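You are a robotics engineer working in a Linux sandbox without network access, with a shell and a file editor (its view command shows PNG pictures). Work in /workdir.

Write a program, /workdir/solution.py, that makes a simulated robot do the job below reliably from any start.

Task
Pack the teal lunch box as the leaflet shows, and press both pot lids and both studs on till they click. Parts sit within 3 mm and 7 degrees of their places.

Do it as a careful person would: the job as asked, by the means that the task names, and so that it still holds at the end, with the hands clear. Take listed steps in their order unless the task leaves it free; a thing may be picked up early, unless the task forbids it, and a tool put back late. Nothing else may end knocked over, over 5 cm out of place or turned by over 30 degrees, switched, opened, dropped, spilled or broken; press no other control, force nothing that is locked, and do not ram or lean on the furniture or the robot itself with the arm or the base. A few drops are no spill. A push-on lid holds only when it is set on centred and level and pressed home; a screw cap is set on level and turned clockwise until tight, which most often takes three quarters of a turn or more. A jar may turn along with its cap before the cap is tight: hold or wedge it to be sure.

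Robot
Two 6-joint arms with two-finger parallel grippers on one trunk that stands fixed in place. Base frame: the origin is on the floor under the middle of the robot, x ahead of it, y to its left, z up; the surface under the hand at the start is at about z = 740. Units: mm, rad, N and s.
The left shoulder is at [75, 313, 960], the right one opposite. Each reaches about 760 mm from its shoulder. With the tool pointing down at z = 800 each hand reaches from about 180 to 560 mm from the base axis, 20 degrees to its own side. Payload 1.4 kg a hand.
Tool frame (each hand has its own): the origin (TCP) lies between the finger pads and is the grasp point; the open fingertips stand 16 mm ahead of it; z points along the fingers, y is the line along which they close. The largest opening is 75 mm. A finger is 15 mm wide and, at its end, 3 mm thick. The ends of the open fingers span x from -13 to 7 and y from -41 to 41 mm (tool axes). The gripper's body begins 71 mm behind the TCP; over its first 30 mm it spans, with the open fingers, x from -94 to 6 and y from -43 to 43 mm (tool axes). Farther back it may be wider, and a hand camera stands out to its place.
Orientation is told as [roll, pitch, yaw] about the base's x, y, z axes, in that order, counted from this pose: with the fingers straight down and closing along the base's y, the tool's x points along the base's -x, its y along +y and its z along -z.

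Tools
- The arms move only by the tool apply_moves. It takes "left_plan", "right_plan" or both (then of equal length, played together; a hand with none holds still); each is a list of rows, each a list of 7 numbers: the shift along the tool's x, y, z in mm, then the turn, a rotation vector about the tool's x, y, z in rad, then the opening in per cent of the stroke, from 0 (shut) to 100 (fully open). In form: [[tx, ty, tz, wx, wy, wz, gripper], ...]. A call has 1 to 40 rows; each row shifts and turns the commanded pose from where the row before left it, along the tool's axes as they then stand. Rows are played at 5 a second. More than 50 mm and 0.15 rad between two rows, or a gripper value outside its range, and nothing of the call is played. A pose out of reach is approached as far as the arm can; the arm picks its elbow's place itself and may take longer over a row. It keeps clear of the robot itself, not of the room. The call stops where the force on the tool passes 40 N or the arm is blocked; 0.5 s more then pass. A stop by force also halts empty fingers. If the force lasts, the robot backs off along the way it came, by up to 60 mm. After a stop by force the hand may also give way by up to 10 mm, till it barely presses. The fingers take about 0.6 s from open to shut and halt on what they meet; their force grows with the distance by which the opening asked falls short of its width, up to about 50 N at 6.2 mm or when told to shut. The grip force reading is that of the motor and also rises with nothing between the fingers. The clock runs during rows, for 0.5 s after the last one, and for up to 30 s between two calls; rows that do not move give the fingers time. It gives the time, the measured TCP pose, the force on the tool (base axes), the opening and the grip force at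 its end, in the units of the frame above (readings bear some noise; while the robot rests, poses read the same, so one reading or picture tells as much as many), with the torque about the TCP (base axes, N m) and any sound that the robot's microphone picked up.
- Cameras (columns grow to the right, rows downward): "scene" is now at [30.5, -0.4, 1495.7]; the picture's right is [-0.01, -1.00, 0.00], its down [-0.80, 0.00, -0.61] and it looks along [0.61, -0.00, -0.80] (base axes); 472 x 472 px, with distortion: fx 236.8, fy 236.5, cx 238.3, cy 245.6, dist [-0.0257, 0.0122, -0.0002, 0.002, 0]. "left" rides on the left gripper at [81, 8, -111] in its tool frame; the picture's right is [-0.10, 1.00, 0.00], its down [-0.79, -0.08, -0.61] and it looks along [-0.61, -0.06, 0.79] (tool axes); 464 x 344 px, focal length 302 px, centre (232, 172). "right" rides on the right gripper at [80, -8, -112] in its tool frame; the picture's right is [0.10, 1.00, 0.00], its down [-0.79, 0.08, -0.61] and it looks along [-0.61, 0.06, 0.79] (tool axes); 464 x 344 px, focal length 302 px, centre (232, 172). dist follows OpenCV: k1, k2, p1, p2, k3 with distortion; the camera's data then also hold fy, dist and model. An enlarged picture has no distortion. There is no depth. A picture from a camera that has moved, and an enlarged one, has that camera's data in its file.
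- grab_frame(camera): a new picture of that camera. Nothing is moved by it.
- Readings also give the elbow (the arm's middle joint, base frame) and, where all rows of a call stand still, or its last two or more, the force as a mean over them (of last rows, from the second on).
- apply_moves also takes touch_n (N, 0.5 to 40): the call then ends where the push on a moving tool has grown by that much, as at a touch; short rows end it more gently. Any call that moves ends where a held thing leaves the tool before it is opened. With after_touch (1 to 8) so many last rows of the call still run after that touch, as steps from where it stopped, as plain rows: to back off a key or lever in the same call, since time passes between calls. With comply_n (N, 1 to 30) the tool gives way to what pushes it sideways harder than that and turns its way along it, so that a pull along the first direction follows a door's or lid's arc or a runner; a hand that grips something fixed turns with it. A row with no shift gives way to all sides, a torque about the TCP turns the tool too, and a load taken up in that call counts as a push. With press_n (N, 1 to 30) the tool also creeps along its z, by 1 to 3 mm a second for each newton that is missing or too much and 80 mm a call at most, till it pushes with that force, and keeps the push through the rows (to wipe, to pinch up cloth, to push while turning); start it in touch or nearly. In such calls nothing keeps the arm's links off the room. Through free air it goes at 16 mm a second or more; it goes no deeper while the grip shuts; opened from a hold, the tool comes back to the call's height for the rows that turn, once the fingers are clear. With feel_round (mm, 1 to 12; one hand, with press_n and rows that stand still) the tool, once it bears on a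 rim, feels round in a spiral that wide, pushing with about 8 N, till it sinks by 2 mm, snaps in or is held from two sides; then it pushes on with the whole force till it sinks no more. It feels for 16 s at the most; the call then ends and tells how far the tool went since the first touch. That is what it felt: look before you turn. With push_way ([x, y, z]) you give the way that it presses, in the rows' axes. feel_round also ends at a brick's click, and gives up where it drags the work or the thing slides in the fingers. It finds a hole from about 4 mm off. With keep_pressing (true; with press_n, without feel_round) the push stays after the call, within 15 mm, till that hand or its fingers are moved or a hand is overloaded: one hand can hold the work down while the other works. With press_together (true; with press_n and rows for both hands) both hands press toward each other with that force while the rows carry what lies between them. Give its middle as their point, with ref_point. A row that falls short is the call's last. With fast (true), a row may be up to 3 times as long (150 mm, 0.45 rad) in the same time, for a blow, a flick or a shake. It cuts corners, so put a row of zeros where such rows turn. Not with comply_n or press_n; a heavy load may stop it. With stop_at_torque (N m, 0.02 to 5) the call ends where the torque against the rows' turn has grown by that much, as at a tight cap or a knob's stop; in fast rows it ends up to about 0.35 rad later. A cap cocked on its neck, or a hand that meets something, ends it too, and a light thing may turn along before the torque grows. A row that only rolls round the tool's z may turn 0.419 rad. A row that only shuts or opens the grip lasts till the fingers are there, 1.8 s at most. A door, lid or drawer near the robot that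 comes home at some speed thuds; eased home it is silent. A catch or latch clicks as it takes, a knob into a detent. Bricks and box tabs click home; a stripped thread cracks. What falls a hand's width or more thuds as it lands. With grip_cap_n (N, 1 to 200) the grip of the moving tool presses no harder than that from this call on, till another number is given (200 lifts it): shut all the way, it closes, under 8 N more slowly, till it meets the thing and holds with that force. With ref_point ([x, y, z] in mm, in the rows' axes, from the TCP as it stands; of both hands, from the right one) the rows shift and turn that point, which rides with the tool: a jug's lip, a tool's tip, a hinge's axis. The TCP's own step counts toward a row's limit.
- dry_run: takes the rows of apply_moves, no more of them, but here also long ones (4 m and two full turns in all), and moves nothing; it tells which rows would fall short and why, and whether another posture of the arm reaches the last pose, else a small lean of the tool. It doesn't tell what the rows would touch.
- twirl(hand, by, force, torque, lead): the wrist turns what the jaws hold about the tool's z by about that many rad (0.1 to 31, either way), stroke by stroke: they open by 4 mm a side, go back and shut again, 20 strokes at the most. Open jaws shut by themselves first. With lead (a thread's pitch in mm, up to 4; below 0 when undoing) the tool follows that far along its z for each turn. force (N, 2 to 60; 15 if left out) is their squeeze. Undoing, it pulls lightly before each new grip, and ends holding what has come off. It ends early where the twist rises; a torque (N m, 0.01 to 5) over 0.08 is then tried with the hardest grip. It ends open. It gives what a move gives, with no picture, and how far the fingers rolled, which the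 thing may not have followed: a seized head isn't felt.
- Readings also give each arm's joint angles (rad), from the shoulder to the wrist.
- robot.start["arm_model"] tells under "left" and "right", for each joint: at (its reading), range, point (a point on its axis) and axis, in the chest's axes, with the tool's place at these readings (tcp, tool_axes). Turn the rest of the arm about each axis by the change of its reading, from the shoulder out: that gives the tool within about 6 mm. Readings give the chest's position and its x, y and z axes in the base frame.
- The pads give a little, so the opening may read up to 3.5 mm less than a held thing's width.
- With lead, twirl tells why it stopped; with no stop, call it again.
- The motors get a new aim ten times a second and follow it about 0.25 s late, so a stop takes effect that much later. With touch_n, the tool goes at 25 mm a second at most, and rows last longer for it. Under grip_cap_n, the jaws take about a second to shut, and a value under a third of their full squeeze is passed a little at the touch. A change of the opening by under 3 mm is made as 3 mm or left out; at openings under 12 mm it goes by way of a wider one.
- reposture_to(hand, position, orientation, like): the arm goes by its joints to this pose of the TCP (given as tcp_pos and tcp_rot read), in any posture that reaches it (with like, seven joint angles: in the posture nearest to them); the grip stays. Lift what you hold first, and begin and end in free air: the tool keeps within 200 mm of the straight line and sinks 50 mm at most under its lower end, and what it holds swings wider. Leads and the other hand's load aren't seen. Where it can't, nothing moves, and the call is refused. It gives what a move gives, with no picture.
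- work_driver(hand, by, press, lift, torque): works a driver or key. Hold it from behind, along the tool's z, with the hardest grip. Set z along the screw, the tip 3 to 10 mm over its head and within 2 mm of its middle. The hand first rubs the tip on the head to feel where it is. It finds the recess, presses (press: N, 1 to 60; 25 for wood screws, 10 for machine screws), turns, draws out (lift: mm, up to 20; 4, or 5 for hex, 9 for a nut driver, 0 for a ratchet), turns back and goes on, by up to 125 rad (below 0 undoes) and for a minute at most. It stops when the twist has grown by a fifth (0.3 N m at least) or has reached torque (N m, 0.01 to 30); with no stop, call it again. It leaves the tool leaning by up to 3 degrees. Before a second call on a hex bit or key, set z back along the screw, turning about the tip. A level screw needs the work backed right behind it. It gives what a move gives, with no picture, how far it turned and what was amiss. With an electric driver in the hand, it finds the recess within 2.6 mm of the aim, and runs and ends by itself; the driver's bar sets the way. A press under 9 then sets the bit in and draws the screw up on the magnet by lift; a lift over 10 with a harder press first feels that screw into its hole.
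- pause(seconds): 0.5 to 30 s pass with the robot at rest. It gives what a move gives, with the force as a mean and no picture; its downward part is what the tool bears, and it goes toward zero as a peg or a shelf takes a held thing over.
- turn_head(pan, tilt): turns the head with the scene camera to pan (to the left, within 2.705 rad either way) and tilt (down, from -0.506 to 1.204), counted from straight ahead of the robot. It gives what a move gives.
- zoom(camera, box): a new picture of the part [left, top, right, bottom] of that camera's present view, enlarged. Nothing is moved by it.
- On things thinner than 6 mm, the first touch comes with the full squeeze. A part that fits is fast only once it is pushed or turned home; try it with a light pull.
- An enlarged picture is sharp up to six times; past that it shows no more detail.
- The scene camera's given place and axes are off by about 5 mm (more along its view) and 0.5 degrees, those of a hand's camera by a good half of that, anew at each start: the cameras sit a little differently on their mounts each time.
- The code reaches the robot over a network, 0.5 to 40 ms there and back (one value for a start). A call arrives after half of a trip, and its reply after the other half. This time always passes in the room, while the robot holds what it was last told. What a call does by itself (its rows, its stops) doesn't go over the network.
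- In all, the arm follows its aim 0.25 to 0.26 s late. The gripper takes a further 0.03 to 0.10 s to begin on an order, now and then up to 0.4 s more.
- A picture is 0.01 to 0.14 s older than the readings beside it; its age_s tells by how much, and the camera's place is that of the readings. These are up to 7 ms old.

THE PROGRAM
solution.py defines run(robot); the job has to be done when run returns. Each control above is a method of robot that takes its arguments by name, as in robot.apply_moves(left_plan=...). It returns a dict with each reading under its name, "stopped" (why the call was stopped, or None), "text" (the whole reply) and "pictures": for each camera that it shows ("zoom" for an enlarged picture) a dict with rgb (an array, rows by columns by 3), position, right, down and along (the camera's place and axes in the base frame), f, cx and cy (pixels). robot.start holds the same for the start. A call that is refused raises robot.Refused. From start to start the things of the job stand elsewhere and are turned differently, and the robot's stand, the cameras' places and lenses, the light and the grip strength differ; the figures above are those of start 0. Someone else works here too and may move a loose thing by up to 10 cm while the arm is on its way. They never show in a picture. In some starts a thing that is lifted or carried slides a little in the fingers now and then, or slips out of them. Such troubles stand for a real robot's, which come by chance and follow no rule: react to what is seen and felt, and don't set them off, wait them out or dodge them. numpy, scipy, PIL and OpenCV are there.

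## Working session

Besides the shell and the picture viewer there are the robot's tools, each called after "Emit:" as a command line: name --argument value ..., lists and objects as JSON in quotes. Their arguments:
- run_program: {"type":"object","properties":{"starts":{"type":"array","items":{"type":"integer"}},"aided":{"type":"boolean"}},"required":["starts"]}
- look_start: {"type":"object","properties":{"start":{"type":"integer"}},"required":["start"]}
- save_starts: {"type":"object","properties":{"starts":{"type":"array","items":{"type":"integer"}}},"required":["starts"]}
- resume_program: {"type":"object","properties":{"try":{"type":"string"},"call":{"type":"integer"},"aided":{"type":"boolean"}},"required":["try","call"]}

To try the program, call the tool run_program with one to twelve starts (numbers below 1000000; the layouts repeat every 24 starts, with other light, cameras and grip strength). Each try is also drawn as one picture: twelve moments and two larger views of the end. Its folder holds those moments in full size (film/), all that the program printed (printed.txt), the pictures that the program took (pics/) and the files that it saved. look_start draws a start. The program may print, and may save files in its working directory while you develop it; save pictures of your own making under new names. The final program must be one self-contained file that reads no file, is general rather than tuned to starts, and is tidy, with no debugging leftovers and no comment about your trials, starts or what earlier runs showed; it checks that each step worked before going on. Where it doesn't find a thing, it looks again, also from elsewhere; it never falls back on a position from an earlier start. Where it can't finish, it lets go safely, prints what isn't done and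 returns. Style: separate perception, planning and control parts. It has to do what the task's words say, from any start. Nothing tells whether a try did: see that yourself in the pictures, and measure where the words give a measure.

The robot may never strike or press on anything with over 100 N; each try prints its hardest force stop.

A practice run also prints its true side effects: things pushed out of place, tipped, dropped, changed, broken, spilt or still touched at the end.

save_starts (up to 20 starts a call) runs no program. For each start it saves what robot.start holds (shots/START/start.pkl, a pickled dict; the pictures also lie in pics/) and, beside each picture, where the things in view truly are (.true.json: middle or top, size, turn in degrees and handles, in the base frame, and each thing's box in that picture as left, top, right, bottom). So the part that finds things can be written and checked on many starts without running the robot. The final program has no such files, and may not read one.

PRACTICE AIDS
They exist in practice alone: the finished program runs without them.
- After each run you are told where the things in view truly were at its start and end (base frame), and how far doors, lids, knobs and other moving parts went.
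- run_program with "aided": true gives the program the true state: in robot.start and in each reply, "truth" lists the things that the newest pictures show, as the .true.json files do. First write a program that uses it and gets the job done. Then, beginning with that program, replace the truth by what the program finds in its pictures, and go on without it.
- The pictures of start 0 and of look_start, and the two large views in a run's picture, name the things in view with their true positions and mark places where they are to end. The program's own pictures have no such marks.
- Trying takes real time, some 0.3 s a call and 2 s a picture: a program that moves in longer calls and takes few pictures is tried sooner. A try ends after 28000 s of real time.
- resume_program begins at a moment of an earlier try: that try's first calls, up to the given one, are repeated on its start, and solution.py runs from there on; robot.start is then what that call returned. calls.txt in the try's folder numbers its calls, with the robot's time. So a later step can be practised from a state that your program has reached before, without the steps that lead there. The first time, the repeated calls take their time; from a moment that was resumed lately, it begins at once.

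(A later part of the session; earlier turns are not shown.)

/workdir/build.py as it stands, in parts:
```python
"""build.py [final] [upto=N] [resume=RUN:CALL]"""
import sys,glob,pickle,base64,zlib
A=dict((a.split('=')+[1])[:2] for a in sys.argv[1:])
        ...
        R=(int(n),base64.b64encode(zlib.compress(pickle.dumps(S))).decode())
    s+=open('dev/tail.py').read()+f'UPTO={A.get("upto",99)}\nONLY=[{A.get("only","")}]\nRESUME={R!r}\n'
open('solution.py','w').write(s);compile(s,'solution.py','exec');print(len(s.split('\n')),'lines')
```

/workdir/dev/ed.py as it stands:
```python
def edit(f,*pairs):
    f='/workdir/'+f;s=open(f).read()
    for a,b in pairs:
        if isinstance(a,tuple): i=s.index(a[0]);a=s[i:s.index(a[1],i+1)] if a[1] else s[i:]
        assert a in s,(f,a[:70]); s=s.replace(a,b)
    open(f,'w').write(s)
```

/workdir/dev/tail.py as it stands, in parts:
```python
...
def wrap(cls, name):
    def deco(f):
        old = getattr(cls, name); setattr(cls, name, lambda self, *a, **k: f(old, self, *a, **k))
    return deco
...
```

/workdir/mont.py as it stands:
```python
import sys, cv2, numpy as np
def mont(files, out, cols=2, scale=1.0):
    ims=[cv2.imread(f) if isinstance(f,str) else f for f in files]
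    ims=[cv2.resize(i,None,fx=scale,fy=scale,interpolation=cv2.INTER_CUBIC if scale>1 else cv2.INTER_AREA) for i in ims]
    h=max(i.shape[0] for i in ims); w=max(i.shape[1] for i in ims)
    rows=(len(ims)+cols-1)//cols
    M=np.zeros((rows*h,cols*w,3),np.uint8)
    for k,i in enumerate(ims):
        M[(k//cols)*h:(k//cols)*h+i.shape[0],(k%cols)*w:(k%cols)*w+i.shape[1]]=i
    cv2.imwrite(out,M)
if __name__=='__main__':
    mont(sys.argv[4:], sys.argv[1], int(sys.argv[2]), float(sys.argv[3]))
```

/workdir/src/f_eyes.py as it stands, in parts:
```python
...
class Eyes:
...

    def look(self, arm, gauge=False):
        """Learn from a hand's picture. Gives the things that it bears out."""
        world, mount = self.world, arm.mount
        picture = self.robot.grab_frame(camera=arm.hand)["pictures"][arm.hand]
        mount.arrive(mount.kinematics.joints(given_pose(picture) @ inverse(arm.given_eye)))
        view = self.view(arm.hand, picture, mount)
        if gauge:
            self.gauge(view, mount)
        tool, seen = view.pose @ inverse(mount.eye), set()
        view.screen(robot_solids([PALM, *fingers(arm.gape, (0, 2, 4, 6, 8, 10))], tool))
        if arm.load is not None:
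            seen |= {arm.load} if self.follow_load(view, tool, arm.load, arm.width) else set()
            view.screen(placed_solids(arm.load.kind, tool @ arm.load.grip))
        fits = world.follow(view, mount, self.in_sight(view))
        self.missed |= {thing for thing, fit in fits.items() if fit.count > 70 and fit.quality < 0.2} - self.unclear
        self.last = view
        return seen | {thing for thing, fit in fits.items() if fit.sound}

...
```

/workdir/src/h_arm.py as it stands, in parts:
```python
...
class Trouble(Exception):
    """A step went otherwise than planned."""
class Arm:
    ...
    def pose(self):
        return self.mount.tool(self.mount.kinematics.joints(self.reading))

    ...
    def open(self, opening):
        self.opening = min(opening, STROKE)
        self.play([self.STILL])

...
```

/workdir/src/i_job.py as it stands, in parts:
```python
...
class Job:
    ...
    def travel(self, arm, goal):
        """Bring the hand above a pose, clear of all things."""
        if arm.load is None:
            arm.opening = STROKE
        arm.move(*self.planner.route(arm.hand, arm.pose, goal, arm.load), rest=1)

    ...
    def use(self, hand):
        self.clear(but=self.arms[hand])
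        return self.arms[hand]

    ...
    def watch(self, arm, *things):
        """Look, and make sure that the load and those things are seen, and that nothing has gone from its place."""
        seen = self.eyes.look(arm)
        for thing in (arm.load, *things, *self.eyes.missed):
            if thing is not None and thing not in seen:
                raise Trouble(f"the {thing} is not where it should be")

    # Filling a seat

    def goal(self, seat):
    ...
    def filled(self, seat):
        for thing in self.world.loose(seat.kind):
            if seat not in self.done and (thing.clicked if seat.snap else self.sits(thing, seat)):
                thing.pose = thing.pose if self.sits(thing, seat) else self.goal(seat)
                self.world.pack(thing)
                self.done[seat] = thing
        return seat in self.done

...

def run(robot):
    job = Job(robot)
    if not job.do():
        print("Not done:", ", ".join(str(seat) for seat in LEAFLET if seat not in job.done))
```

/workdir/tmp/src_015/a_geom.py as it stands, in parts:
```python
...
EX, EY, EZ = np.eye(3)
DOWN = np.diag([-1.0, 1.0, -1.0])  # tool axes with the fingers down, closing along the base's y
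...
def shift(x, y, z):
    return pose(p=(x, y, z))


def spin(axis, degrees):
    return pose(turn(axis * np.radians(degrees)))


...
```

```bash
cd /workdir && python3 mont.py tmp/a.png 3 0.6 runs/002_start0/pics/00[1-5]_zoom.png runs/003_start0/pics/002_zoom.png; python3 -c "
from PIL import Image;print(Image.open('tmp/a.png').size)"
```

```text
(849, 566)
```

View /workdir/tmp/a.png

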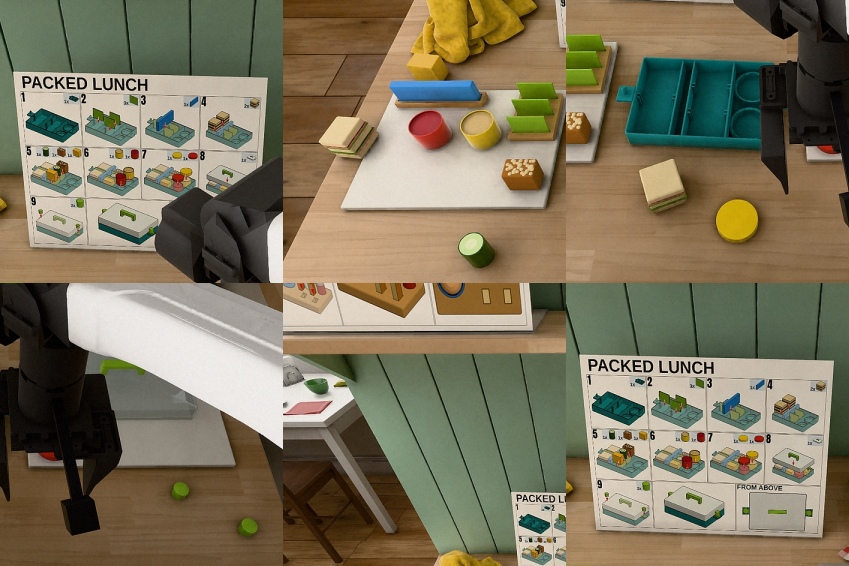

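```bash
cd /workdir && python3 - <<'E'
exec(open('dev/ed.py').read())
edit('src/f_eyes.py',
('''    def look(self, arm, gauge=False):
        """Learn from a hand's picture. Gives the things that it bears out."""''','''    def look(self, arm, gauge=False):
        """Learn from a hand's picture. Gives the things that it bears out."""'''),
('''        self.missed |= {thing for thing, fit in fits.items() if fit.count > 70 and fit.quality < 0.2} - self.unclear
''','''        self.missed |= {thing for thing, fit in fits.items() if fit.count > 70 and fit.quality < 0.2} - self.unclear
'''))
edit('src/i_job.py',
('''        seen = self.eyes.look(arm)
        for thing in (arm.load, *things, *self.eyes.missed):
            if thing is not None and thing not in seen:
                raise Trouble(f"the {thing} is not where it should be")
''','''        seen = self.eyes.look(arm)
        self.eyes.missed |= set(things) - seen - self.eyes.unclear
        if arm.load not in seen:
            raise Trouble(f"the {arm.load} is not seen in the fingers")
        if self.eyes.missed:
            raise Trouble(f"the {next(iter(self.eyes.missed))} is not where it was")
'''),
('''                self.done[seat] = thing
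''','''                self.done[seat], self.eyes.unclear = thing, set()
'''))
edit('dev/tail.py',("def run(robot):","""@wrap(Job, 'prepare')
def _(old, j):
    r = old(j)
    if r and EXTRA:
        arm = j.use('left'); T = shift(600, j.world.box.pose[1, 3] + 20, 880) @ spin(EY, -30) @ pose(DOWN); j.travel(arm, T); j.robot.grab_frame(camera='left')
        for v in (0, 70, 140):
            for u in (60, 170, 280): j.robot.zoom(camera='left', box=[u, v, u + 116, v + 86])
    return r
def run(robot):"""))
edit('build.py',("s+=open('dev/tail.py').read()+f'","s+=open('dev/tail.py').read()+f'EXTRA={A.get(\"extra\",0)}\\n"))
E
python3 build.py extra
```

```text
2147 lines
```

Emit:
run_program --starts '[3,1]'

```text
start 3: the program ran to its end; ended at 626 s after 585 calls; force stops 0; side effects: none; picture: runs/018_start3/film.png
truly, at the start (base frame, mm): teal lunch box middle [455.0, -44.0, 765.0], turned -91.0 degrees; ice pack middle [568.0, 337.0, 775.0], turned -90.0 degrees; divider middle [496.0, 165.0, 775.0], turned -90.0 degrees; divider middle [531.0, 165.0, 775.0], turned -90.0 degrees; divider middle [566.0, 165.0, 775.0], turned -90.0 degrees; ham sandwich middle [635.0, 247.0, 763.0], turned -102.0 degrees; ham sandwich middle [336.0, 176.0, 768.0], turned 75.0 degrees; cheese block middle [328.0, 258.0, 762.0], turned -109.0 degrees; flapjack middle [408.0, 157.0, 771.0], turned -90.0 degrees; cucumber chunk middle [631.0, 421.0, 762.0], turned -75.0 degrees; red pot middle [464.0, 459.0, 765.0], turned 125.0 degrees; yellow pot middle [492.0, 243.0, 771.0], turned -90.0 degrees; clear lunch box lid middle [519.0, -355.0, 778.0], turned -89.0 degrees; red pot lid middle [403.0, -242.0, 756.0], turned -89.0 degrees; yellow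 pot lid middle [369.0, -346.0, 756.0], turned -69.0 degrees; press stud middle [307.0, -183.0, 750.0], turned -132.0 degrees
truly, at the end (base frame, mm): teal lunch box middle [456.0, -47.0, 765.0], turned -91.0 degrees; ice pack middle [457.0, -15.0, 769.0], turned 179.0 degrees; divider middle [457.0, 27.0, 769.0], turned -91.0 degrees; divider middle [432.0, -56.0, 769.0], turned -91.0 degrees; ham sandwich middle [422.0, 27.0, 767.0], turned -91.0 degrees; ham sandwich middle [491.0, 27.0, 767.0], turned 179.0 degrees; cheese block middle [409.0, -56.0, 766.0], turned -91.0 degrees; flapjack middle [504.0, -57.0, 765.0], turned -91.0 degrees; cucumber chunk middle [453.0, -57.0, 766.0], turned -89.0 degrees; clear lunch box lid middle [456.0, -48.0, 802.0], turned -91.0 degrees; red pot lid middle [420.0, -122.0, 783.0], turned -86.0 degrees; yellow pot lid middle [490.0, -121.0, 783.0], turned 37.0 degrees; press stud middle [458.0, 75.0, 788.0], turned 83.0 degrees; press stud middle [454.0, -169.0, 788.0], turned -33.0 degrees; lid board middle [483.0, -355.0, 745.0], turned -89.0 degrees
Trying again: the right arm was stopped: stopped in row 4 (right hand): the held thing left the tool; the commanded pose is now the measured one

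start 1: the program ran to its end; ended at 623 s after 570 calls; force stops 1, the hardest at 42 N; side effects: none; picture: runs/018_start1/film.png
truly, at the start (base frame, mm): teal lunch box middle [515.0, 12.0, 765.0], turned -90.0 degrees; ice pack middle [573.0, 510.0, 765.0], turned 177.0 degrees; divider middle [552.0, 207.0, 775.0], turned -91.0 degrees; divider middle [587.0, 206.0, 775.0], turned -91.0 degrees; divider middle [622.0, 206.0, 775.0], turned -91.0 degrees; ham sandwich middle [281.0, 267.0, 763.0], turned 76.0 degrees; ham sandwich middle [301.0, 401.0, 763.0], turned 162.0 degrees; cheese block middle [484.0, 377.0, 772.0], turned 55.0 degrees; flapjack middle [463.0, 200.0, 771.0], turned -91.0 degrees; cucumber chunk middle [359.0, 166.0, 762.0], turned -130.0 degrees; red pot middle [568.0, 366.0, 771.0], turned -128.0 degrees; yellow pot middle [549.0, 285.0, 771.0], turned -91.0 degrees; clear lunch box lid middle [566.0, -303.0, 778.0], turned -90.0 degrees; red pot lid middle [452.0, -188.0, 756.0], turned -90.0 degrees; yellow pot lid middle [311.0, 50.0, 746.0], turned 41.0 degrees; press stud middle [308.0, -371.0, 750.0], turned -134.0 degrees
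truly, at the end (base frame, mm): teal lunch box middle [516.0, 12.0, 765.0], turned -90.0 degrees; ice pack middle [516.0, 44.0, 769.0], turned -180.0 degrees; divider middle [516.0, 87.0, 769.0], turned -90.0 degrees; divider middle [540.0, 3.0, 769.0], turned -90.0 degrees; divider middle [492.0, 3.0, 769.0], turned -90.0 degrees; ham sandwich middle [480.0, 87.0, 767.0], turned -179.0 degrees; ham sandwich middle [549.0, 87.0, 767.0], turned 90.0 degrees; cheese block middle [469.0, 3.0, 766.0], turned 90.0 degrees; flapjack middle [564.0, 4.0, 765.0], turned -89.0 degrees; cucumber chunk middle [512.0, 3.0, 766.0], turned 164.0 degrees; red pot middle [481.0, -63.0, 765.0], turned -133.0 degrees; clear lunch box lid middle [517.0, 12.0, 802.0], turned -90.0 degrees; red pot lid middle [481.0, -63.0, 783.0], turned -70.0 degrees; yellow pot lid middle [551.0, -62.0, 783.0], turned 14.0 degrees; press stud middle [516.0, -110.0, 788.0], turned -134.0 degrees; press stud middle [516.0, 134.0, 788.0], turned -109.0 degrees
Trying again: no cucumber is found that can be taken
GAVE UP cucumber
Trying again: no flapjack is found that can be taken
```

```bash
cd /workdir; cat > dev/tr.sh <<'E'
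#!/bin/bash
# tr.sh RUN [width] [from-seat] : trace without looks that went well
awk -v s="== ${3:-0} " 'index($0,s)==1{p=1} p' /workdir/runs/$1/trace.txt | grep -v "^  File\|^     \|^$\|survey#\|lost: \[\]" | awk '!/look#/ || /False/ || /lunbox:[0-3]?[0-9]n[0-9][0-9]/' | grep -v "grip_cap_n\|settle x" | sed 's/cam[0-9./]* //; s/fooboa:[0-9nd]* *//; s/lidboa:[0-9nd]* *//' | cut -c1-${2:-260}
E
dev/tr.sh 018_start3 260 4; echo; dev/tr.sh 018_start1 260 4
```

```text
== 4 sandwich @157 t=157.0
  take san0 left at [332. 176. 770.] w52 lean21 skew0 cost2.2 
   place 2>3.0(-0.2,-0.1)F1 -> True
  sits True [-0.2 -1.4  0.3 -0.1  0.  -0.2]
== 5 sandwich @176 t=180.2
  take san1 left at [632. 246. 764.] w52 lean30 skew0 cost2.4 
   place 2>2.7(-0.1,-0.0)F2 -> True
  sits True [ 0.4  0.1  0.6  0.2 -0.1 -0.1]
== 6 cheese @199 t=202.0
  take che left at [324. 257. 762.] w48 lean15 skew0 cost1.7 
   place 2>4.8(-0.2,-1.2)F1 3>4.5(-0.1,-1.2)F0 3>3.9(0.3,-1.0)F1 2>2.5(-0.6,-0.5)F1
  sits True [-0.1  0.3  0.5 -0.  -0.1 -0.1]
== 7 cucumber @223 t=225.4
  take cuc left at [628. 421. 762.] w35 lean30 skew0 cost0.9 
   place 2>3.9(-0.2,-0.2)F-0 -> True
  sits True [ 0.2 -1.5 -0.1  0.1  0.   0. ]
== 8 flapjack @248 t=251.6
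  take fla left at [404. 156. 772.] w48 lean30 skew0 cost2.8 
   place 2>4.0(0.9,0.1)F0 3>4.0(0.9,-0.2)F-0 3>3.7(1.5,-0.9)F-1 3>3.7(1.3,-0.9)F0 2>1.5(0.3,0.2)F1
  sits True [-0.2  1.4  0.3 -0.  -0.3  0.2]
== 9 red pot @273 t=276.9
  take redpot left at [459. 461. 765.] w52 lean14 skew0 cost0.6 
   insert 15>14.0(-0.6,0.3)F-2 11>12.6(0.5,-0.4)F0 7>8.8(0.9,0.2)F1 3>4.8(0.3,-0.2)F1 -1>1.8(0.8,-0.3)F0 -> True
  sits True [-0.1  0.7  0.3  0.2 -0.1  0. ]
== 10 yellow pot @296 t=305.7
  take yelpot left at [488. 242. 771.] w52 lean37 skew0 cost1.4 
   insert 12>14.0(0.6,-0.5)F1 8>11.0(0.6,-0.5)F2 4>6.7(-0.5,1.2)F1 -0>1.2(-0.3,1.1)F2 -2>1.0(0.0,1.3)F4 -> True
  sits True [-0.7  1.1  0.4  0.7 -0.2 -0. ]
== 11 red pot lid @323 t=334.0
  take redpotlid right at [ 396. -245.  756.] w58 lean0 skew0 cost2.6 
  look#338 r held[True 88 [ 0.1  0.  -0.   1.3 -1.4 -0.3]] lunbox:39n262 stu1:90
   insert 8>8.2(-0.4,0.0)F1 4>6.9(-0.5,0.1)F8 -0>5.0(0.3,-0.4)F10 -2>4.0(1.4,-0.5)F11 X 7>7.4(1.8,0.0)F1 -0>3.9(1.6,-0.4)F8 -2>3.3(2.1,-0.5)F9 -> True
   press -4>2.7(1.4,-0.6)F13 -8>1.3(1.3,-0.6)F17 -12>-0.2(1.2,-0.9)F24
   #351 369.1s {} w 56.8 g 31.7 F [-5.3, 4.2, 24.9]  heard: snap -16>-4.3(0.5,0.0)F25 0>0.0(1.2,0.3)F-1 -> True
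  sits True [ 0.5  0.   0.4 -0.4  0.2  0. ]
== 12 yellow pot lid @356 t=373.0
  take yelpotlid right at [ 361. -350.  755.] w58 lean1 skew0 cost2.7 
   insert 9>10.1(1.0,0.1)F2 5>5.9(0.4,0.0)F2 1>2.1(-0.3,0.1)F1 -2>-0.4(-0.2,-0.5)F2 -> True
   press -4>-0.0(-0.4,-1.0)F6 -8>-0.9(0.4,-2.2)F11
   #378 397.5s {} w 56.8 g 31.0 F [-0.8, 1.0, 15.2]  heard: snap -12>-2.7(-0.2,-3.2)F15 0>0.5(0.4,-1.3)F1 -> True
  sits True [ 0.1 -0.5  0.3 -0.8  0.  -0. ]
== 13 clear lid @383 t=401.7
  take clelid right at [ 513. -357.  800.] w13 lean7 skew0 cost0.6 
   #393 416.9s {} w 0.0 g 17.9 F [2.3, -0.5, -1.9] STOP stopped in row 4 (right hand): the held thing left the tool; the commanded pose is now the measured one 
  TROUBLE the right arm was stopped: stopped in row 4 (right hand): the held thing left the tool; the commanded pose is now the measured one
   search [('clelid', array([ 511., -351.,  800.]))]
== 13 clear lid @407 t=421.3
  take clelid right at [ 511. -351.  800.] w13 lean7 skew0 cost0.6 
   insert 16>17.2(0.2,0.3)F0 12>14.5(0.1,-0.4)F0 8>9.9(0.8,-0.2)F-2 4>6.6(0.4,0.1)F1 -2>1.2(0.4,0.3)F5 -> True
  sits True [ 0.5  1.   0.3 -0.2  0.1 -0.3]
== 14 stud @432 t=450.6
  take stu1 left at [ 301. -184.  750.] w20 lean30 skew0 cost1.5 
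  look#435 l lunbox:27n36 stu1:92 
   insert 10>11.7(-0.6,0.1)F3 6>10.7(-0.8,-0.6)F8 2>9.9(-1.3,-1.0)F14 X 13>13.2(-0.2,-1.2)F-0 6>11.1(-0.9,-1.6)F8 2>10.2(-1.2,-2.0)F15 X 13>12.6(-0.7,-2.2)F2 6>11.0(-1.0,-2.0)F8 2>10.1(-1.2,-2.3)F16 X 13>12.7(-0.5,-2.1)F1 6>11.1(-0.7,-1.8)F10 2>10.3(-1.1,-2.2)
   insert 9>11.6(-2.0,-1.1)F5 5>11.2(-2.3,-1.0)F11 X 14>14.7(1.3,-1.1)F0 7>11.7(0.6,-1.1)F8 3>11.2(0.3,-1.6)F12 X 14>13.3(0.0,-1.7)F-1 7>11.8(-0.1,-1.9)F10 3>10.9(-0.3,-2.0)F14 X 14>12.8(0.3,-0.3)F-0 7>10.9(-0.3,-0.1)F7 3>9.9(-0.6,-0.9)F14 X 13>13.2(0.2,-1.8)F
   insert 9>12.0(-0.6,-1.4)F7 5>11.0(-1.0,-1.4)F9 X 14>14.9(0.7,-1.4)F-0 7>11.9(-0.3,-1.7)F10 3>10.8(-0.7,-1.7)F15 X 14>13.0(-0.4,-1.8)F2 7>11.7(-0.3,-1.9)F10 3>10.7(-0.9,-2.1)F16 X 14>13.1(0.1,-1.5)F0 7>11.7(-0.5,-2.0)F10 3>10.6(-0.5,-2.1)F14 X 14>14.0(-0.9,-
  stopover [300.   1. 750.]
== 14 stud @530 t=556.3
  take stu1 left at [300.   0. 750.] w20 lean0 skew0 cost1.0 
  look#532 l lunbox:37n88 stu1:90
  look#539 l held[True 88 [ 0.2 -0.2  0.   0.5 -0.1 -0.1]] lunbox:22n57
   insert 11>12.4(0.4,0.5)F0 7>9.8(0.1,-0.1)F1 3>4.9(-0.1,-0.8)F2 -1>1.3(-0.3,-1.1)F-0 -2>0.2(-0.3,-1.0)F1 -> True
   press -4>0.0(-0.3,-1.2)F7 -8>-0.7(-0.5,-1.6)F12
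   #552 586.0s {} w 19.2 g 31.5 F [-1.3, 1.6, 13.8]  heard: snap -12>-2.0(-1.1,-1.3)F14 0>0.5(0.2,-1.3)F-2 -> True
  sits True [ 0.9 -0.1 -0.  -0.3  0.1  0. ]
== 15 stud @557 t=590.6
  take stu0 right at [ 385. -484.  760.] w20 lean0 skew0 cost1.0 
   insert 10>9.8(0.3,1.0)F0 6>6.6(-0.1,0.1)F2 2>2.4(-0.0,0.7)F1 -2>-1.1(0.1,0.2)F3 -> True
   press -4>-1.0(-0.1,1.4)F7 -8>-2.0(-0.6,1.3)F13
   #579 618.3s {} w 19.6 g 36.1 F [-0.7, -3.9, 18.7]  heard: snap -12>-3.6(-1.0,1.6)F19 0>-0.8(-0.2,1.6)F-2 -> True
  sits True [ 0.1  0.2  0.1  0.   0.1 -0. ]
time 626.2 cpu 65

== 4 sandwich @153 t=151.1
  take san0 left at [307. 398. 763.] w52 lean22 skew0 cost2.2 
   place 2>4.2(0.7,-0.0)F1 3>4.1(0.7,-0.0)F1 2>3.0(1.4,-0.6)F-0 2>0.9(-0.7,0.3)F-1
  sits False [-0.8 -2.1  0.4 -0.2 -0.1 -0.2]
== 4 sandwich @178 t=175.6
  take san0 left at [553.  83. 767.] w52 lean22 skew4 cost5.9 
   search [('san0', None)]
== 5 sandwich @182 t=183.3
  take san1 left at [287. 264. 763.] w52 lean7 skew0 cost1.9 
   place 2>6.4(0.6,-0.5)F6 -> False
   place 2>4.5(0.5,1.5)F2 3>4.4(0.5,1.5)F2 2>2.9(0.7,1.3)F2 2>2.9(0.8,1.2)F2 2>2.9(0.8,1.2)F2
   search [('san1', array([486.,  85., 771.]))]
  sits False [ -4.2   2.8   3.7  -1.1 -89.9  -0.9]
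== 5 sandwich @209 t=217.4
  take san1 left at [486.  85. 771.] w46 lean7 skew0 cost7.6 VIA
  stopover [320. 266. 766.]
== 5 sandwich @226 t=239.9
  take san1 left at [320. 267. 766.] w52 lean45 skew0 cost3.8 
   place 2>3.0(0.3,0.3)F2 -> True
  sits True [-0.6 -0.5  0.5  0.1 -0.1  0.4]
== 6 cheese @247 t=264.4
  take che left at [488. 372. 774.] w32 lean52 skew0 cost6.5 VIA
   search [('che', array([485., 362., 773.]))]
== 6 cheese @249 t=268.4
  take che left at [485. 362. 773.] w48 lean18 skew0 cost2.1 
== 6 cheese @251 t=274.5
  take che left at [488. 374. 773.] w48 lean16 skew0 cost2.0 
   place 2>3.4(0.2,0.3)F1 -> True
  sits True [-0.8  0.6  0.4 -0.1 -0.2  0.1]
== 7 cucumber @271 t=295.8
  take cuc right at [363. 163. 762.] w35 lean22 skew0 cost0.6 
   place 2>4.0(-0.3,0.4)F2 -> True
  sits False [-2.  -2.5  0.  -0.4  0.1  0. ]
== 7 cucumber @295 t=326.7
  take cuc right at [517.   0. 766.] w35 lean22 skew0 cost1.3 
   place 2>3.2(-1.1,-0.2)F1 2>3.1(-1.2,-0.2)F0 2>1.8(0.1,0.8)F-0 -> True
  sits False [ 4.1  2.8  0.3  0.  -0.  -0. ]
== 7 cucumber @319 t=349.6
  take cuc right at [521.  -6. 766.] w35 lean23 skew0 cost0.9 
   place 2>3.7(-0.7,-0.8)F0 3>3.5(-0.6,-0.5)F0 -> True
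   search [('cuc', array([558.,   3., 761.]))]
  sits False [ -4.6  39.8  -4.7   0.  -90.    0. ]
== 7 cucumber @342 t=372.1
  TROUBLE no cucumber is found that can be taken
GIVE UP cucumber
== 8 flapjack @343 t=377.8
  TROUBLE no flapjack is found that can be taken
   search [('cuc', None)]
   lost: ['cuc'] 1.4s
== 8 flapjack @354 t=380.1
  take fla left at [468. 196. 772.] w48 lean37 skew0 cost3.0 
   place 2>4.9(1.1,-0.5)F1 3>4.9(1.0,-0.4)F1 2>3.4(0.2,-0.3)F0 -> True
  sits True [-1.1  1.4  0.1 -0.  -0.3  1.5]
== 9 red pot @377 t=404.9
  take redpot left at [574. 361. 771.] w52 lean30 skew0 cost0.8 
   insert 14>14.9(-0.7,0.6)F0 10>11.1(-0.5,-0.0)F1 6>7.4(0.2,-0.8)F0 2>2.9(0.7,-0.7)F0 -2>-0.8(0.7,-1.3)F1 -> True
  sits True [-0.5  0.1  0.1  0.3 -0.1 -0. ]
== 10 yellow pot @402 t=431.3
  take yelpot left at [554. 279. 771.] w52 lean37 skew0 cost1.4 
   insert 13>14.3(-0.2,0.4)F1 9>9.8(-0.3,0.4)F1 5>6.5(0.5,-0.1)F-0 1>3.0(0.4,0.1)F1 -2>0.0(0.3,-0.4)F3 -> True
  sits True [-0.1 -0.2  0.2  0.1  0.2 -0. ]
== 11 red pot lid @427 t=457.6
  take redpotlid right at [ 454. -195.  756.] w58 lean0 skew0 cost2.6 
   insert 9>9.4(-0.2,0.6)F1 5>5.6(-0.5,0.7)F1 1>2.3(-0.3,0.1)F1 -2>0.3(0.1,0.3)F4 -> True
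   press -4>1.1(0.5,-0.5)F8 -8>0.3(0.8,-1.4)F12 -12>-0.8(0.6,-1.1)F17 -16>-1.8(1.0,-1.6)F21 -3>-2.8(1.3,-2.0)F26
   #452 490.7s {} w 56.9 g 33.2 F [-2.7, -0.8, 13.8] STOP stopped in row 10 (right hand): the force on the tool passed its limit at 42 N (the readings are from after the stop); the commanded pose is now the measured one heard: snap | stops so far: 1, the harde
  TROUBLE the right arm was stopped: stopped in row 10 (right hand): the force on the tool passed its limit at 42 N (the readings are from after the stop); the commanded pose is now the measured one
   #453 491.4s {} w 56.9 g 33.3 F [-4.6, -2.5, 9.8]  stops so far: 1, the hardest at 42 N 1>-0.8(1.6,-2.7)F10 -> True
   #454 492.3s {} w 61.7 g 0.1 F [0.3, 0.6, 11.0]  stops so far: 1, the hardest at 42 N
   #455 493.2s {} w 61.9 g 0.1 F [0.5, 0.1, -1.6]  stops so far: 1, the hardest at 42 N
   #456 494.2s {} w 75.0 g 0.1 F [-1.5, -0.9, -0.9]  stops so far: 1, the hardest at 42 N
  sits True [ 1.3  0.5  0.6 -0.3  0.4  0. ]
== 12 yellow pot lid @457 t=494.2
  take yelpotlid right at [315.  46. 746.] w58 lean23 skew0 cost3.0 
   #458 498.4s {} w 75.0 g 0.0 F [1.9, 3.1, -1.6]  stops so far: 1, the hardest at 42 N
   #460 499.2s {} w 75.0 g 0.0 F [0.5, 0.1, 2.8]  stops so far: 1, the hardest at 42 N
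   #461 500.1s {} w 75.0 g 0.1 F [0.6, -0.1, 1.1]  stops so far: 1, the hardest at 42 N
   #463 502.2s {} w 56.9 g 33.6 F [-1.6, -1.7, 0.9]  stops so far: 1, the hardest at 42 N
   #464 503.3s {} w 56.9 g 33.8 F [1.2, 1.3, -1.4]  stops so far: 1, the hardest at 42 N
   #465 504.0s {} w 56.9 g 33.6 F [1.3, 2.4, -1.7]  stops so far: 1, the hardest at 42 N
   #467 506.4s {} w 56.9 g 33.6 F [-5.1, -2.0, -0.5]  stops so far: 1, the hardest at 42 N
   #469 508.0s {} w 56.9 g 33.6 F [-5.9, -2.6, 0.2]  stops so far: 1, the hardest at 42 N
   #470 508.7s {} w 56.9 g 33.5 F [-5.1, -1.8, 0.2]  stops so far: 1, the hardest at 42 N
   #471 509.4s {} w 56.9 g 33.8 F [-5.7, -3.5, -0.6]  stops so far: 1, the hardest at 42 N
   #472 510.3s {} w 56.9 g 34.0 F [0.7, -0.3, 1.1]  stops so far: 1, the hardest at 42 N
   #474 511.9s {} w 56.9 g 33.2 F [5.6, 2.5, -1.2]  stops so far: 1, the hardest at 42 N
   #475 512.6s {} w 56.9 g 33.8 F [-0.9, -0.6, -1.2]  stops so far: 1, the hardest at 42 N
   insert
   #476 513.8s {} w 56.9 g 33.4 F [1.0, -0.1, 2.1]  stops so far: 1, the hardest at 42 N 6>7.9(0.0,0.4)F2
   #477 514.7s {} w 56.9 g 33.4 F [0.0, 0.3, 3.0]  stops so far: 1, the hardest at 42 N 2>4.9(-0.5,0.5)F3
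   #478 515.6s {} w 56.9 g 33.2 F [-1.0, 0.0, 0.8]  stops so far: 1, the hardest at 42 N -2>0.0(-0.5,-0.3)F1 -> True
   press
   #479 516.7s {} w 56.9 g 33.0 F [-0.1, 0.3, 6.8]  stops so far: 1, the hardest at 42 N -4>0.7(-0.5,0.2)F7
   #480 517.8s {} w 56.9 g 33.5 F [-0.4, 0.7, 9.4]  heard: snap | stops so far: 1, the hardest at 42 N -8>-1.0(-1.2,0.4)F9
   #481 518.7s {} w 56.9 g 33.3 F [-3.1, -2.1, 0.3]  stops so far: 1, the hardest at 42 N 0>1.6(0.1,0.1)F0 -> True
   #482 519.6s {} w 61.9 g 0.0 F [2.0, 1.0, 1.1]  stops so far: 1, the hardest at 42 N
   #483 520.6s {} w 61.9 g 0.1 F [2.0, 1.6, -2.7]  stops so far: 1, the hardest at 42 N
   #484 521.5s {} w 75.0 g 0.1 F [-3.0, -0.8, -1.2]  stops so far: 1, the hardest at 42 N
  sits True [-0.1 -0.1  0.5 -0.1  0.2  0. ]
== 13 clear lid @485 t=521.5
  take clelid right at [ 568. -308.  801.] w69 lean30 skew0 cost1.0 
   #486 524.7s {} w 75.0 g 0.1 F [-3.3, -0.3, -1.0]  stops so far: 1, the hardest at 42 N
   #488 525.6s {} w 75.0 g 0.0 F [2.8, -0.1, 1.2]  stops so far: 1, the hardest at 42 N
   #489 526.7s {} w 75.0 g 0.1 F [-2.4, 0.2, 1.6]  stops so far: 1, the hardest at 42 N
   #491 528.3s {} w 69.5 g 49.6 F [-5.1, -0.2, 2.5]  stops so far: 1, the hardest at 42 N
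   #492 529.4s {} w 69.5 g 50.0 F [0.2, -0.2, -3.1]  stops so far: 1, the hardest at 42 N
   #493 530.1s {} w 69.5 g 50.6 F [0.4, -0.6, -3.2]  stops so far: 1, the hardest at 42 N
   #495 532.9s {} w 69.5 g 50.5 F [-5.0, -3.8, -1.3]  stops so far: 1, the hardest at 42 N
   #497 534.7s {} w 69.5 g 49.9 F [-3.6, -2.7, -0.7]  stops so far: 1, the hardest at 42 N
   #498 535.6s {} w 69.5 g 50.2 F [3.2, 1.9, 0.1]  stops so far: 1, the hardest at 42 N
   #500 537.4s {} w 69.5 g 49.9 F [-4.4, -3.5, -0.2]  stops so far: 1, the hardest at 42 N
   #501 538.1s {} w 69.5 g 49.9 F [-2.9, -1.5, -0.9]  stops so far: 1, the hardest at 42 N
   #502 538.8s {} w 69.5 g 49.7 F [-4.8, -4.2, -1.7]  stops so far: 1, the hardest at 42 N
   insert
   #503 539.7s {} w 69.5 g 50.4 F [0.4, -0.1, 0.7]  stops so far: 1, the hardest at 42 N 17>18.0(-0.9,0.0)F1
   #504 540.6s {} w 69.5 g 49.8 F [1.0, 1.0, 0.1]  stops so far: 1, the hardest at 42 N 13>13.0(-1.2,-0.9)F0
   #505 541.5s {} w 69.5 g 49.8 F [-0.3, -0.4, 0.4]  stops so far: 1, the hardest at 42 N 9>10.0(-0.9,-0.7)F0
   #506 542.4s {} w 69.5 g 49.5 F [0.7, 0.5, 0.0]  stops so far: 1, the hardest at 42 N 5>5.5(-1.1,-0.4)F0
   #507 543.5s {} w 69.5 g 50.3 F [1.3, 0.9, 5.7]  stops so far: 1, the hardest at 42 N -2>1.6(-0.3,-0.4)F6 -> True
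   #508 545.2s {} w 75.0 g 0.1 F [-0.3, -0.7, -0.1]  stops so far: 1, the hardest at 42 N
   #509 546.1s {} w 75.0 g 0.0 F [1.2, 1.0, -1.4]  stops so far: 1, the hardest at 42 N
   #510 546.9s {} w 75.0 g 0.0 F [-0.2, -1.0, -1.1]  stops so far: 1, the hardest at 42 N
  sits True [ 0.7 -0.6  0.5  0.4  0.   0.3]
== 14 stud @511 t=546.9
   #512 553.1s {} w 75.0 g 0.0 F [1.0, -2.7, 1.5]  stops so far: 1, the hardest at 42 N
  take stu0 left at [ 303. -313.  750.] w20 lean45 skew0 cost2.3 
   #513 559.5s {} w 74.8 g 0.0 F [-3.6, 6.0, 0.2]  stops so far: 1, the hardest at 42 N
   #515 560.8s {} w 56.9 g 0.0 F [-0.8, 1.3, 0.7]  stops so far: 1, the hardest at 42 N
   #516 561.5s {} w 47.9 g 0.1 F [-1.2, 2.4, 2.0]  stops so far: 1, the hardest at 42 N
   #517 562.6s {} w 42.0 g 0.0 F [-3.7, 7.5, 1.7]  stops so far: 1, the hardest at 42 N
   #519 564.6s {} w 19.3 g 39.6 F [-0.7, 0.9, 0.8]  stops so far: 1, the hardest at 42 N
   #520 565.8s {} w 19.3 g 39.5 F [-2.3, 4.1, -0.6]  stops so far: 1, the hardest at 42 N
   #521 566.5s {} w 19.3 g 39.7 F [0.2, -1.2, -2.5]  stops so far: 1, the hardest at 42 N
   #523 569.9s {} w 19.3 g 39.4 F [-1.2, 0.2, 1.4]  stops so far: 1, the hardest at 42 N
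   #525 571.6s {} w 19.3 g 39.2 F [-3.9, 0.3, -0.2]  stops so far: 1, the hardest at 42 N
   #526 572.8s {} w 19.3 g 39.2 F [-0.3, 0.4, 2.2]  stops so far: 1, the hardest at 42 N
   insert
   #528 574.7s {} w 19.3 g 39.0 F [2.6, 0.9, 0.1]  stops so far: 1, the hardest at 42 N 9>7.9(-1.5,-1.5)F0
   #529 575.6s {} w 19.3 g 39.4 F [-1.5, -0.5, 1.1]  stops so far: 1, the hardest at 42 N 5>5.8(-0.9,-2.1)F1
   #530 576.5s {} w 19.3 g 39.5 F [1.2, 1.0, 1.5]  stops so far: 1, the hardest at 42 N 1>2.3(-0.2,-1.8)F2
   #531 577.4s {} w 19.3 g 39.4 F [-0.3, 0.0, 1.7]  stops so far: 1, the hardest at 42 N -2>-1.1(-0.2,-1.3)F2 -> True
   press
   #532 578.5s {} w 19.3 g 39.7 F [-0.7, 0.3, 7.1]  stops so far: 1, the hardest at 42 N -4>1.0(-0.1,-2.1)F7
   #533 579.5s {} w 19.3 g 38.8 F [-2.4, 2.7, 10.8]  stops so far: 1, the hardest at 42 N -8>0.1(-0.3,-2.5)F11
   #534 580.4s {} w 19.3 g 39.2 F [-1.2, 4.5, 14.4]  stops so far: 1, the hardest at 42 N -12>-0.8(-0.6,-2.9)F14
   #535 581.3s {} w 19.3 g 39.5 F [-5.9, 7.3, 19.1]  heard: snap | stops so far: 1, the hardest at 42 N -16>-2.3(-0.8,-3.0)F19
   #536 582.4s {} w 19.3 g 39.0 F [-0.1, 1.3, 1.7]  stops so far: 1, the hardest at 42 N 1>0.7(0.1,-2.5)F2 -> True
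   #537 583.3s {} w 42.2 g 0.0 F [-1.7, 0.3, -0.3]  stops so far: 1, the hardest at 42 N
   #538 584.5s {} w 42.2 g 0.1 F [-1.0, 0.8, -1.9]  stops so far: 1, the hardest at 42 N
   #539 585.4s {} w 75.0 g 0.0 F [1.0, 1.0, -1.1]  stops so far: 1, the hardest at 42 N
  sits True [-0.6 -1.1  0.3  0.  -0.2  0. ]
== 15 stud @540 t=585.4
   #541 591.1s {} w 75.0 g 0.0 F [0.1, -0.1, -1.8]  stops so far: 1, the hardest at 42 N
  take stu1 right at [ 309. -376.  750.] w20 lean0 skew0 cost1.0 
   #542 593.9s {} w 75.0 g 0.1 F [0.5, 0.7, 1.0]  stops so far: 1, the hardest at 42 N
   #544 595.2s {} w 42.0 g 0.0 F [-1.1, 0.4, 1.7]  stops so far: 1, the hardest at 42 N
   #545 596.3s {} w 42.0 g 0.0 F [-0.1, -0.6, 1.5]  stops so far: 1, the hardest at 42 N
   #546 597.0s {} w 42.0 g 0.0 F [2.0, -0.8, 1.0]  stops so far: 1, the hardest at 42 N
   #548 599.0s {} w 19.1 g 38.0 F [-0.7, -0.2, 1.6]  stops so far: 1, the hardest at 42 N
   #549 600.2s {} w 19.1 g 37.6 F [0.2, 0.0, -1.6]  stops so far: 1, the hardest at 42 N
   #550 600.9s {} w 19.1 g 38.1 F [0.3, -0.2, -1.6]  stops so far: 1, the hardest at 42 N
   #552 603.7s {} w 19.1 g 37.5 F [-5.0, -1.7, -1.3]  stops so far: 1, the hardest at 42 N
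   #554 605.1s {} w 19.1 g 38.1 F [-5.0, -1.7, -0.3]  stops so far: 1, the hardest at 42 N
   #555 606.2s {} w 19.1 g 38.0 F [-3.6, -1.9, 0.6]  stops so far: 1, the hardest at 42 N
   #557 607.9s {} w 19.1 g 37.6 F [-1.9, -0.1, 0.9]  stops so far: 1, the hardest at 42 N
   insert
   #558 608.8s {} w 19.1 g 37.1 F [0.1, 0.1, 1.0]  stops so far: 1, the hardest at 42 N 9>10.6(0.2,0.3)F1
   #559 609.7s {} w 19.1 g 38.0 F [-5.1, -2.5, 0.1]  stops so far: 1, the hardest at 42 N 5>5.2(-0.6,-0.3)F0
   #560 610.6s {} w 19.1 g 37.4 F [1.3, 0.2, 3.8]  stops so far: 1, the hardest at 42 N 1>2.6(0.1,-0.3)F4
   #561 611.5s {} w 19.1 g 37.3 F [-2.2, -0.5, 1.8]  stops so far: 1, the hardest at 42 N -2>-1.9(0.3,-1.1)F2 -> True
   press
   #562 612.8s {} w 19.1 g 37.7 F [3.2, 0.4, 9.2]  stops so far: 1, the hardest at 42 N -4>-0.8(-0.1,-0.7)F9
   #563 613.9s {} w 19.1 g 37.9 F [3.4, -1.5, 11.7]  stops so far: 1, the hardest at 42 N -8>-1.6(-0.4,-0.7)F12
   #564 615.0s {} w 19.1 g 37.5 F [1.4, -2.2, 14.2]  heard: snap | stops so far: 1, the hardest at 42 N -12>-3.3(-0.3,-1.1)F14
   #565 616.0s {} w 19.1 g 37.2 F [-5.2, -2.4, -2.8]  stops so far: 1, the hardest at 42 N 1>-0.5(0.1,-0.6)F-3 -> True
   #566 616.9s {} w 42.2 g 0.0 F [-0.8, -1.0, -0.6]  stops so far: 1, the hardest at 42 N
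   #567 618.0s {} w 42.2 g 0.0 F [-0.3, 0.0, -2.1]  stops so far: 1, the hardest at 42 N
   #568 618.9s {} w 75.0 g 0.1 F [5.3, 1.5, -0.1]  stops so far: 1, the hardest at 42 N
  sits True [ 1.3  0.4  0.  -0.3 -0.1 -0. ]
   #570 623.4s {} w 75.0 g 0.1 F [1.6, -2.5, 1.3]  stops so far: 1, the hardest at 42 N
time 623.4 cpu 81
```

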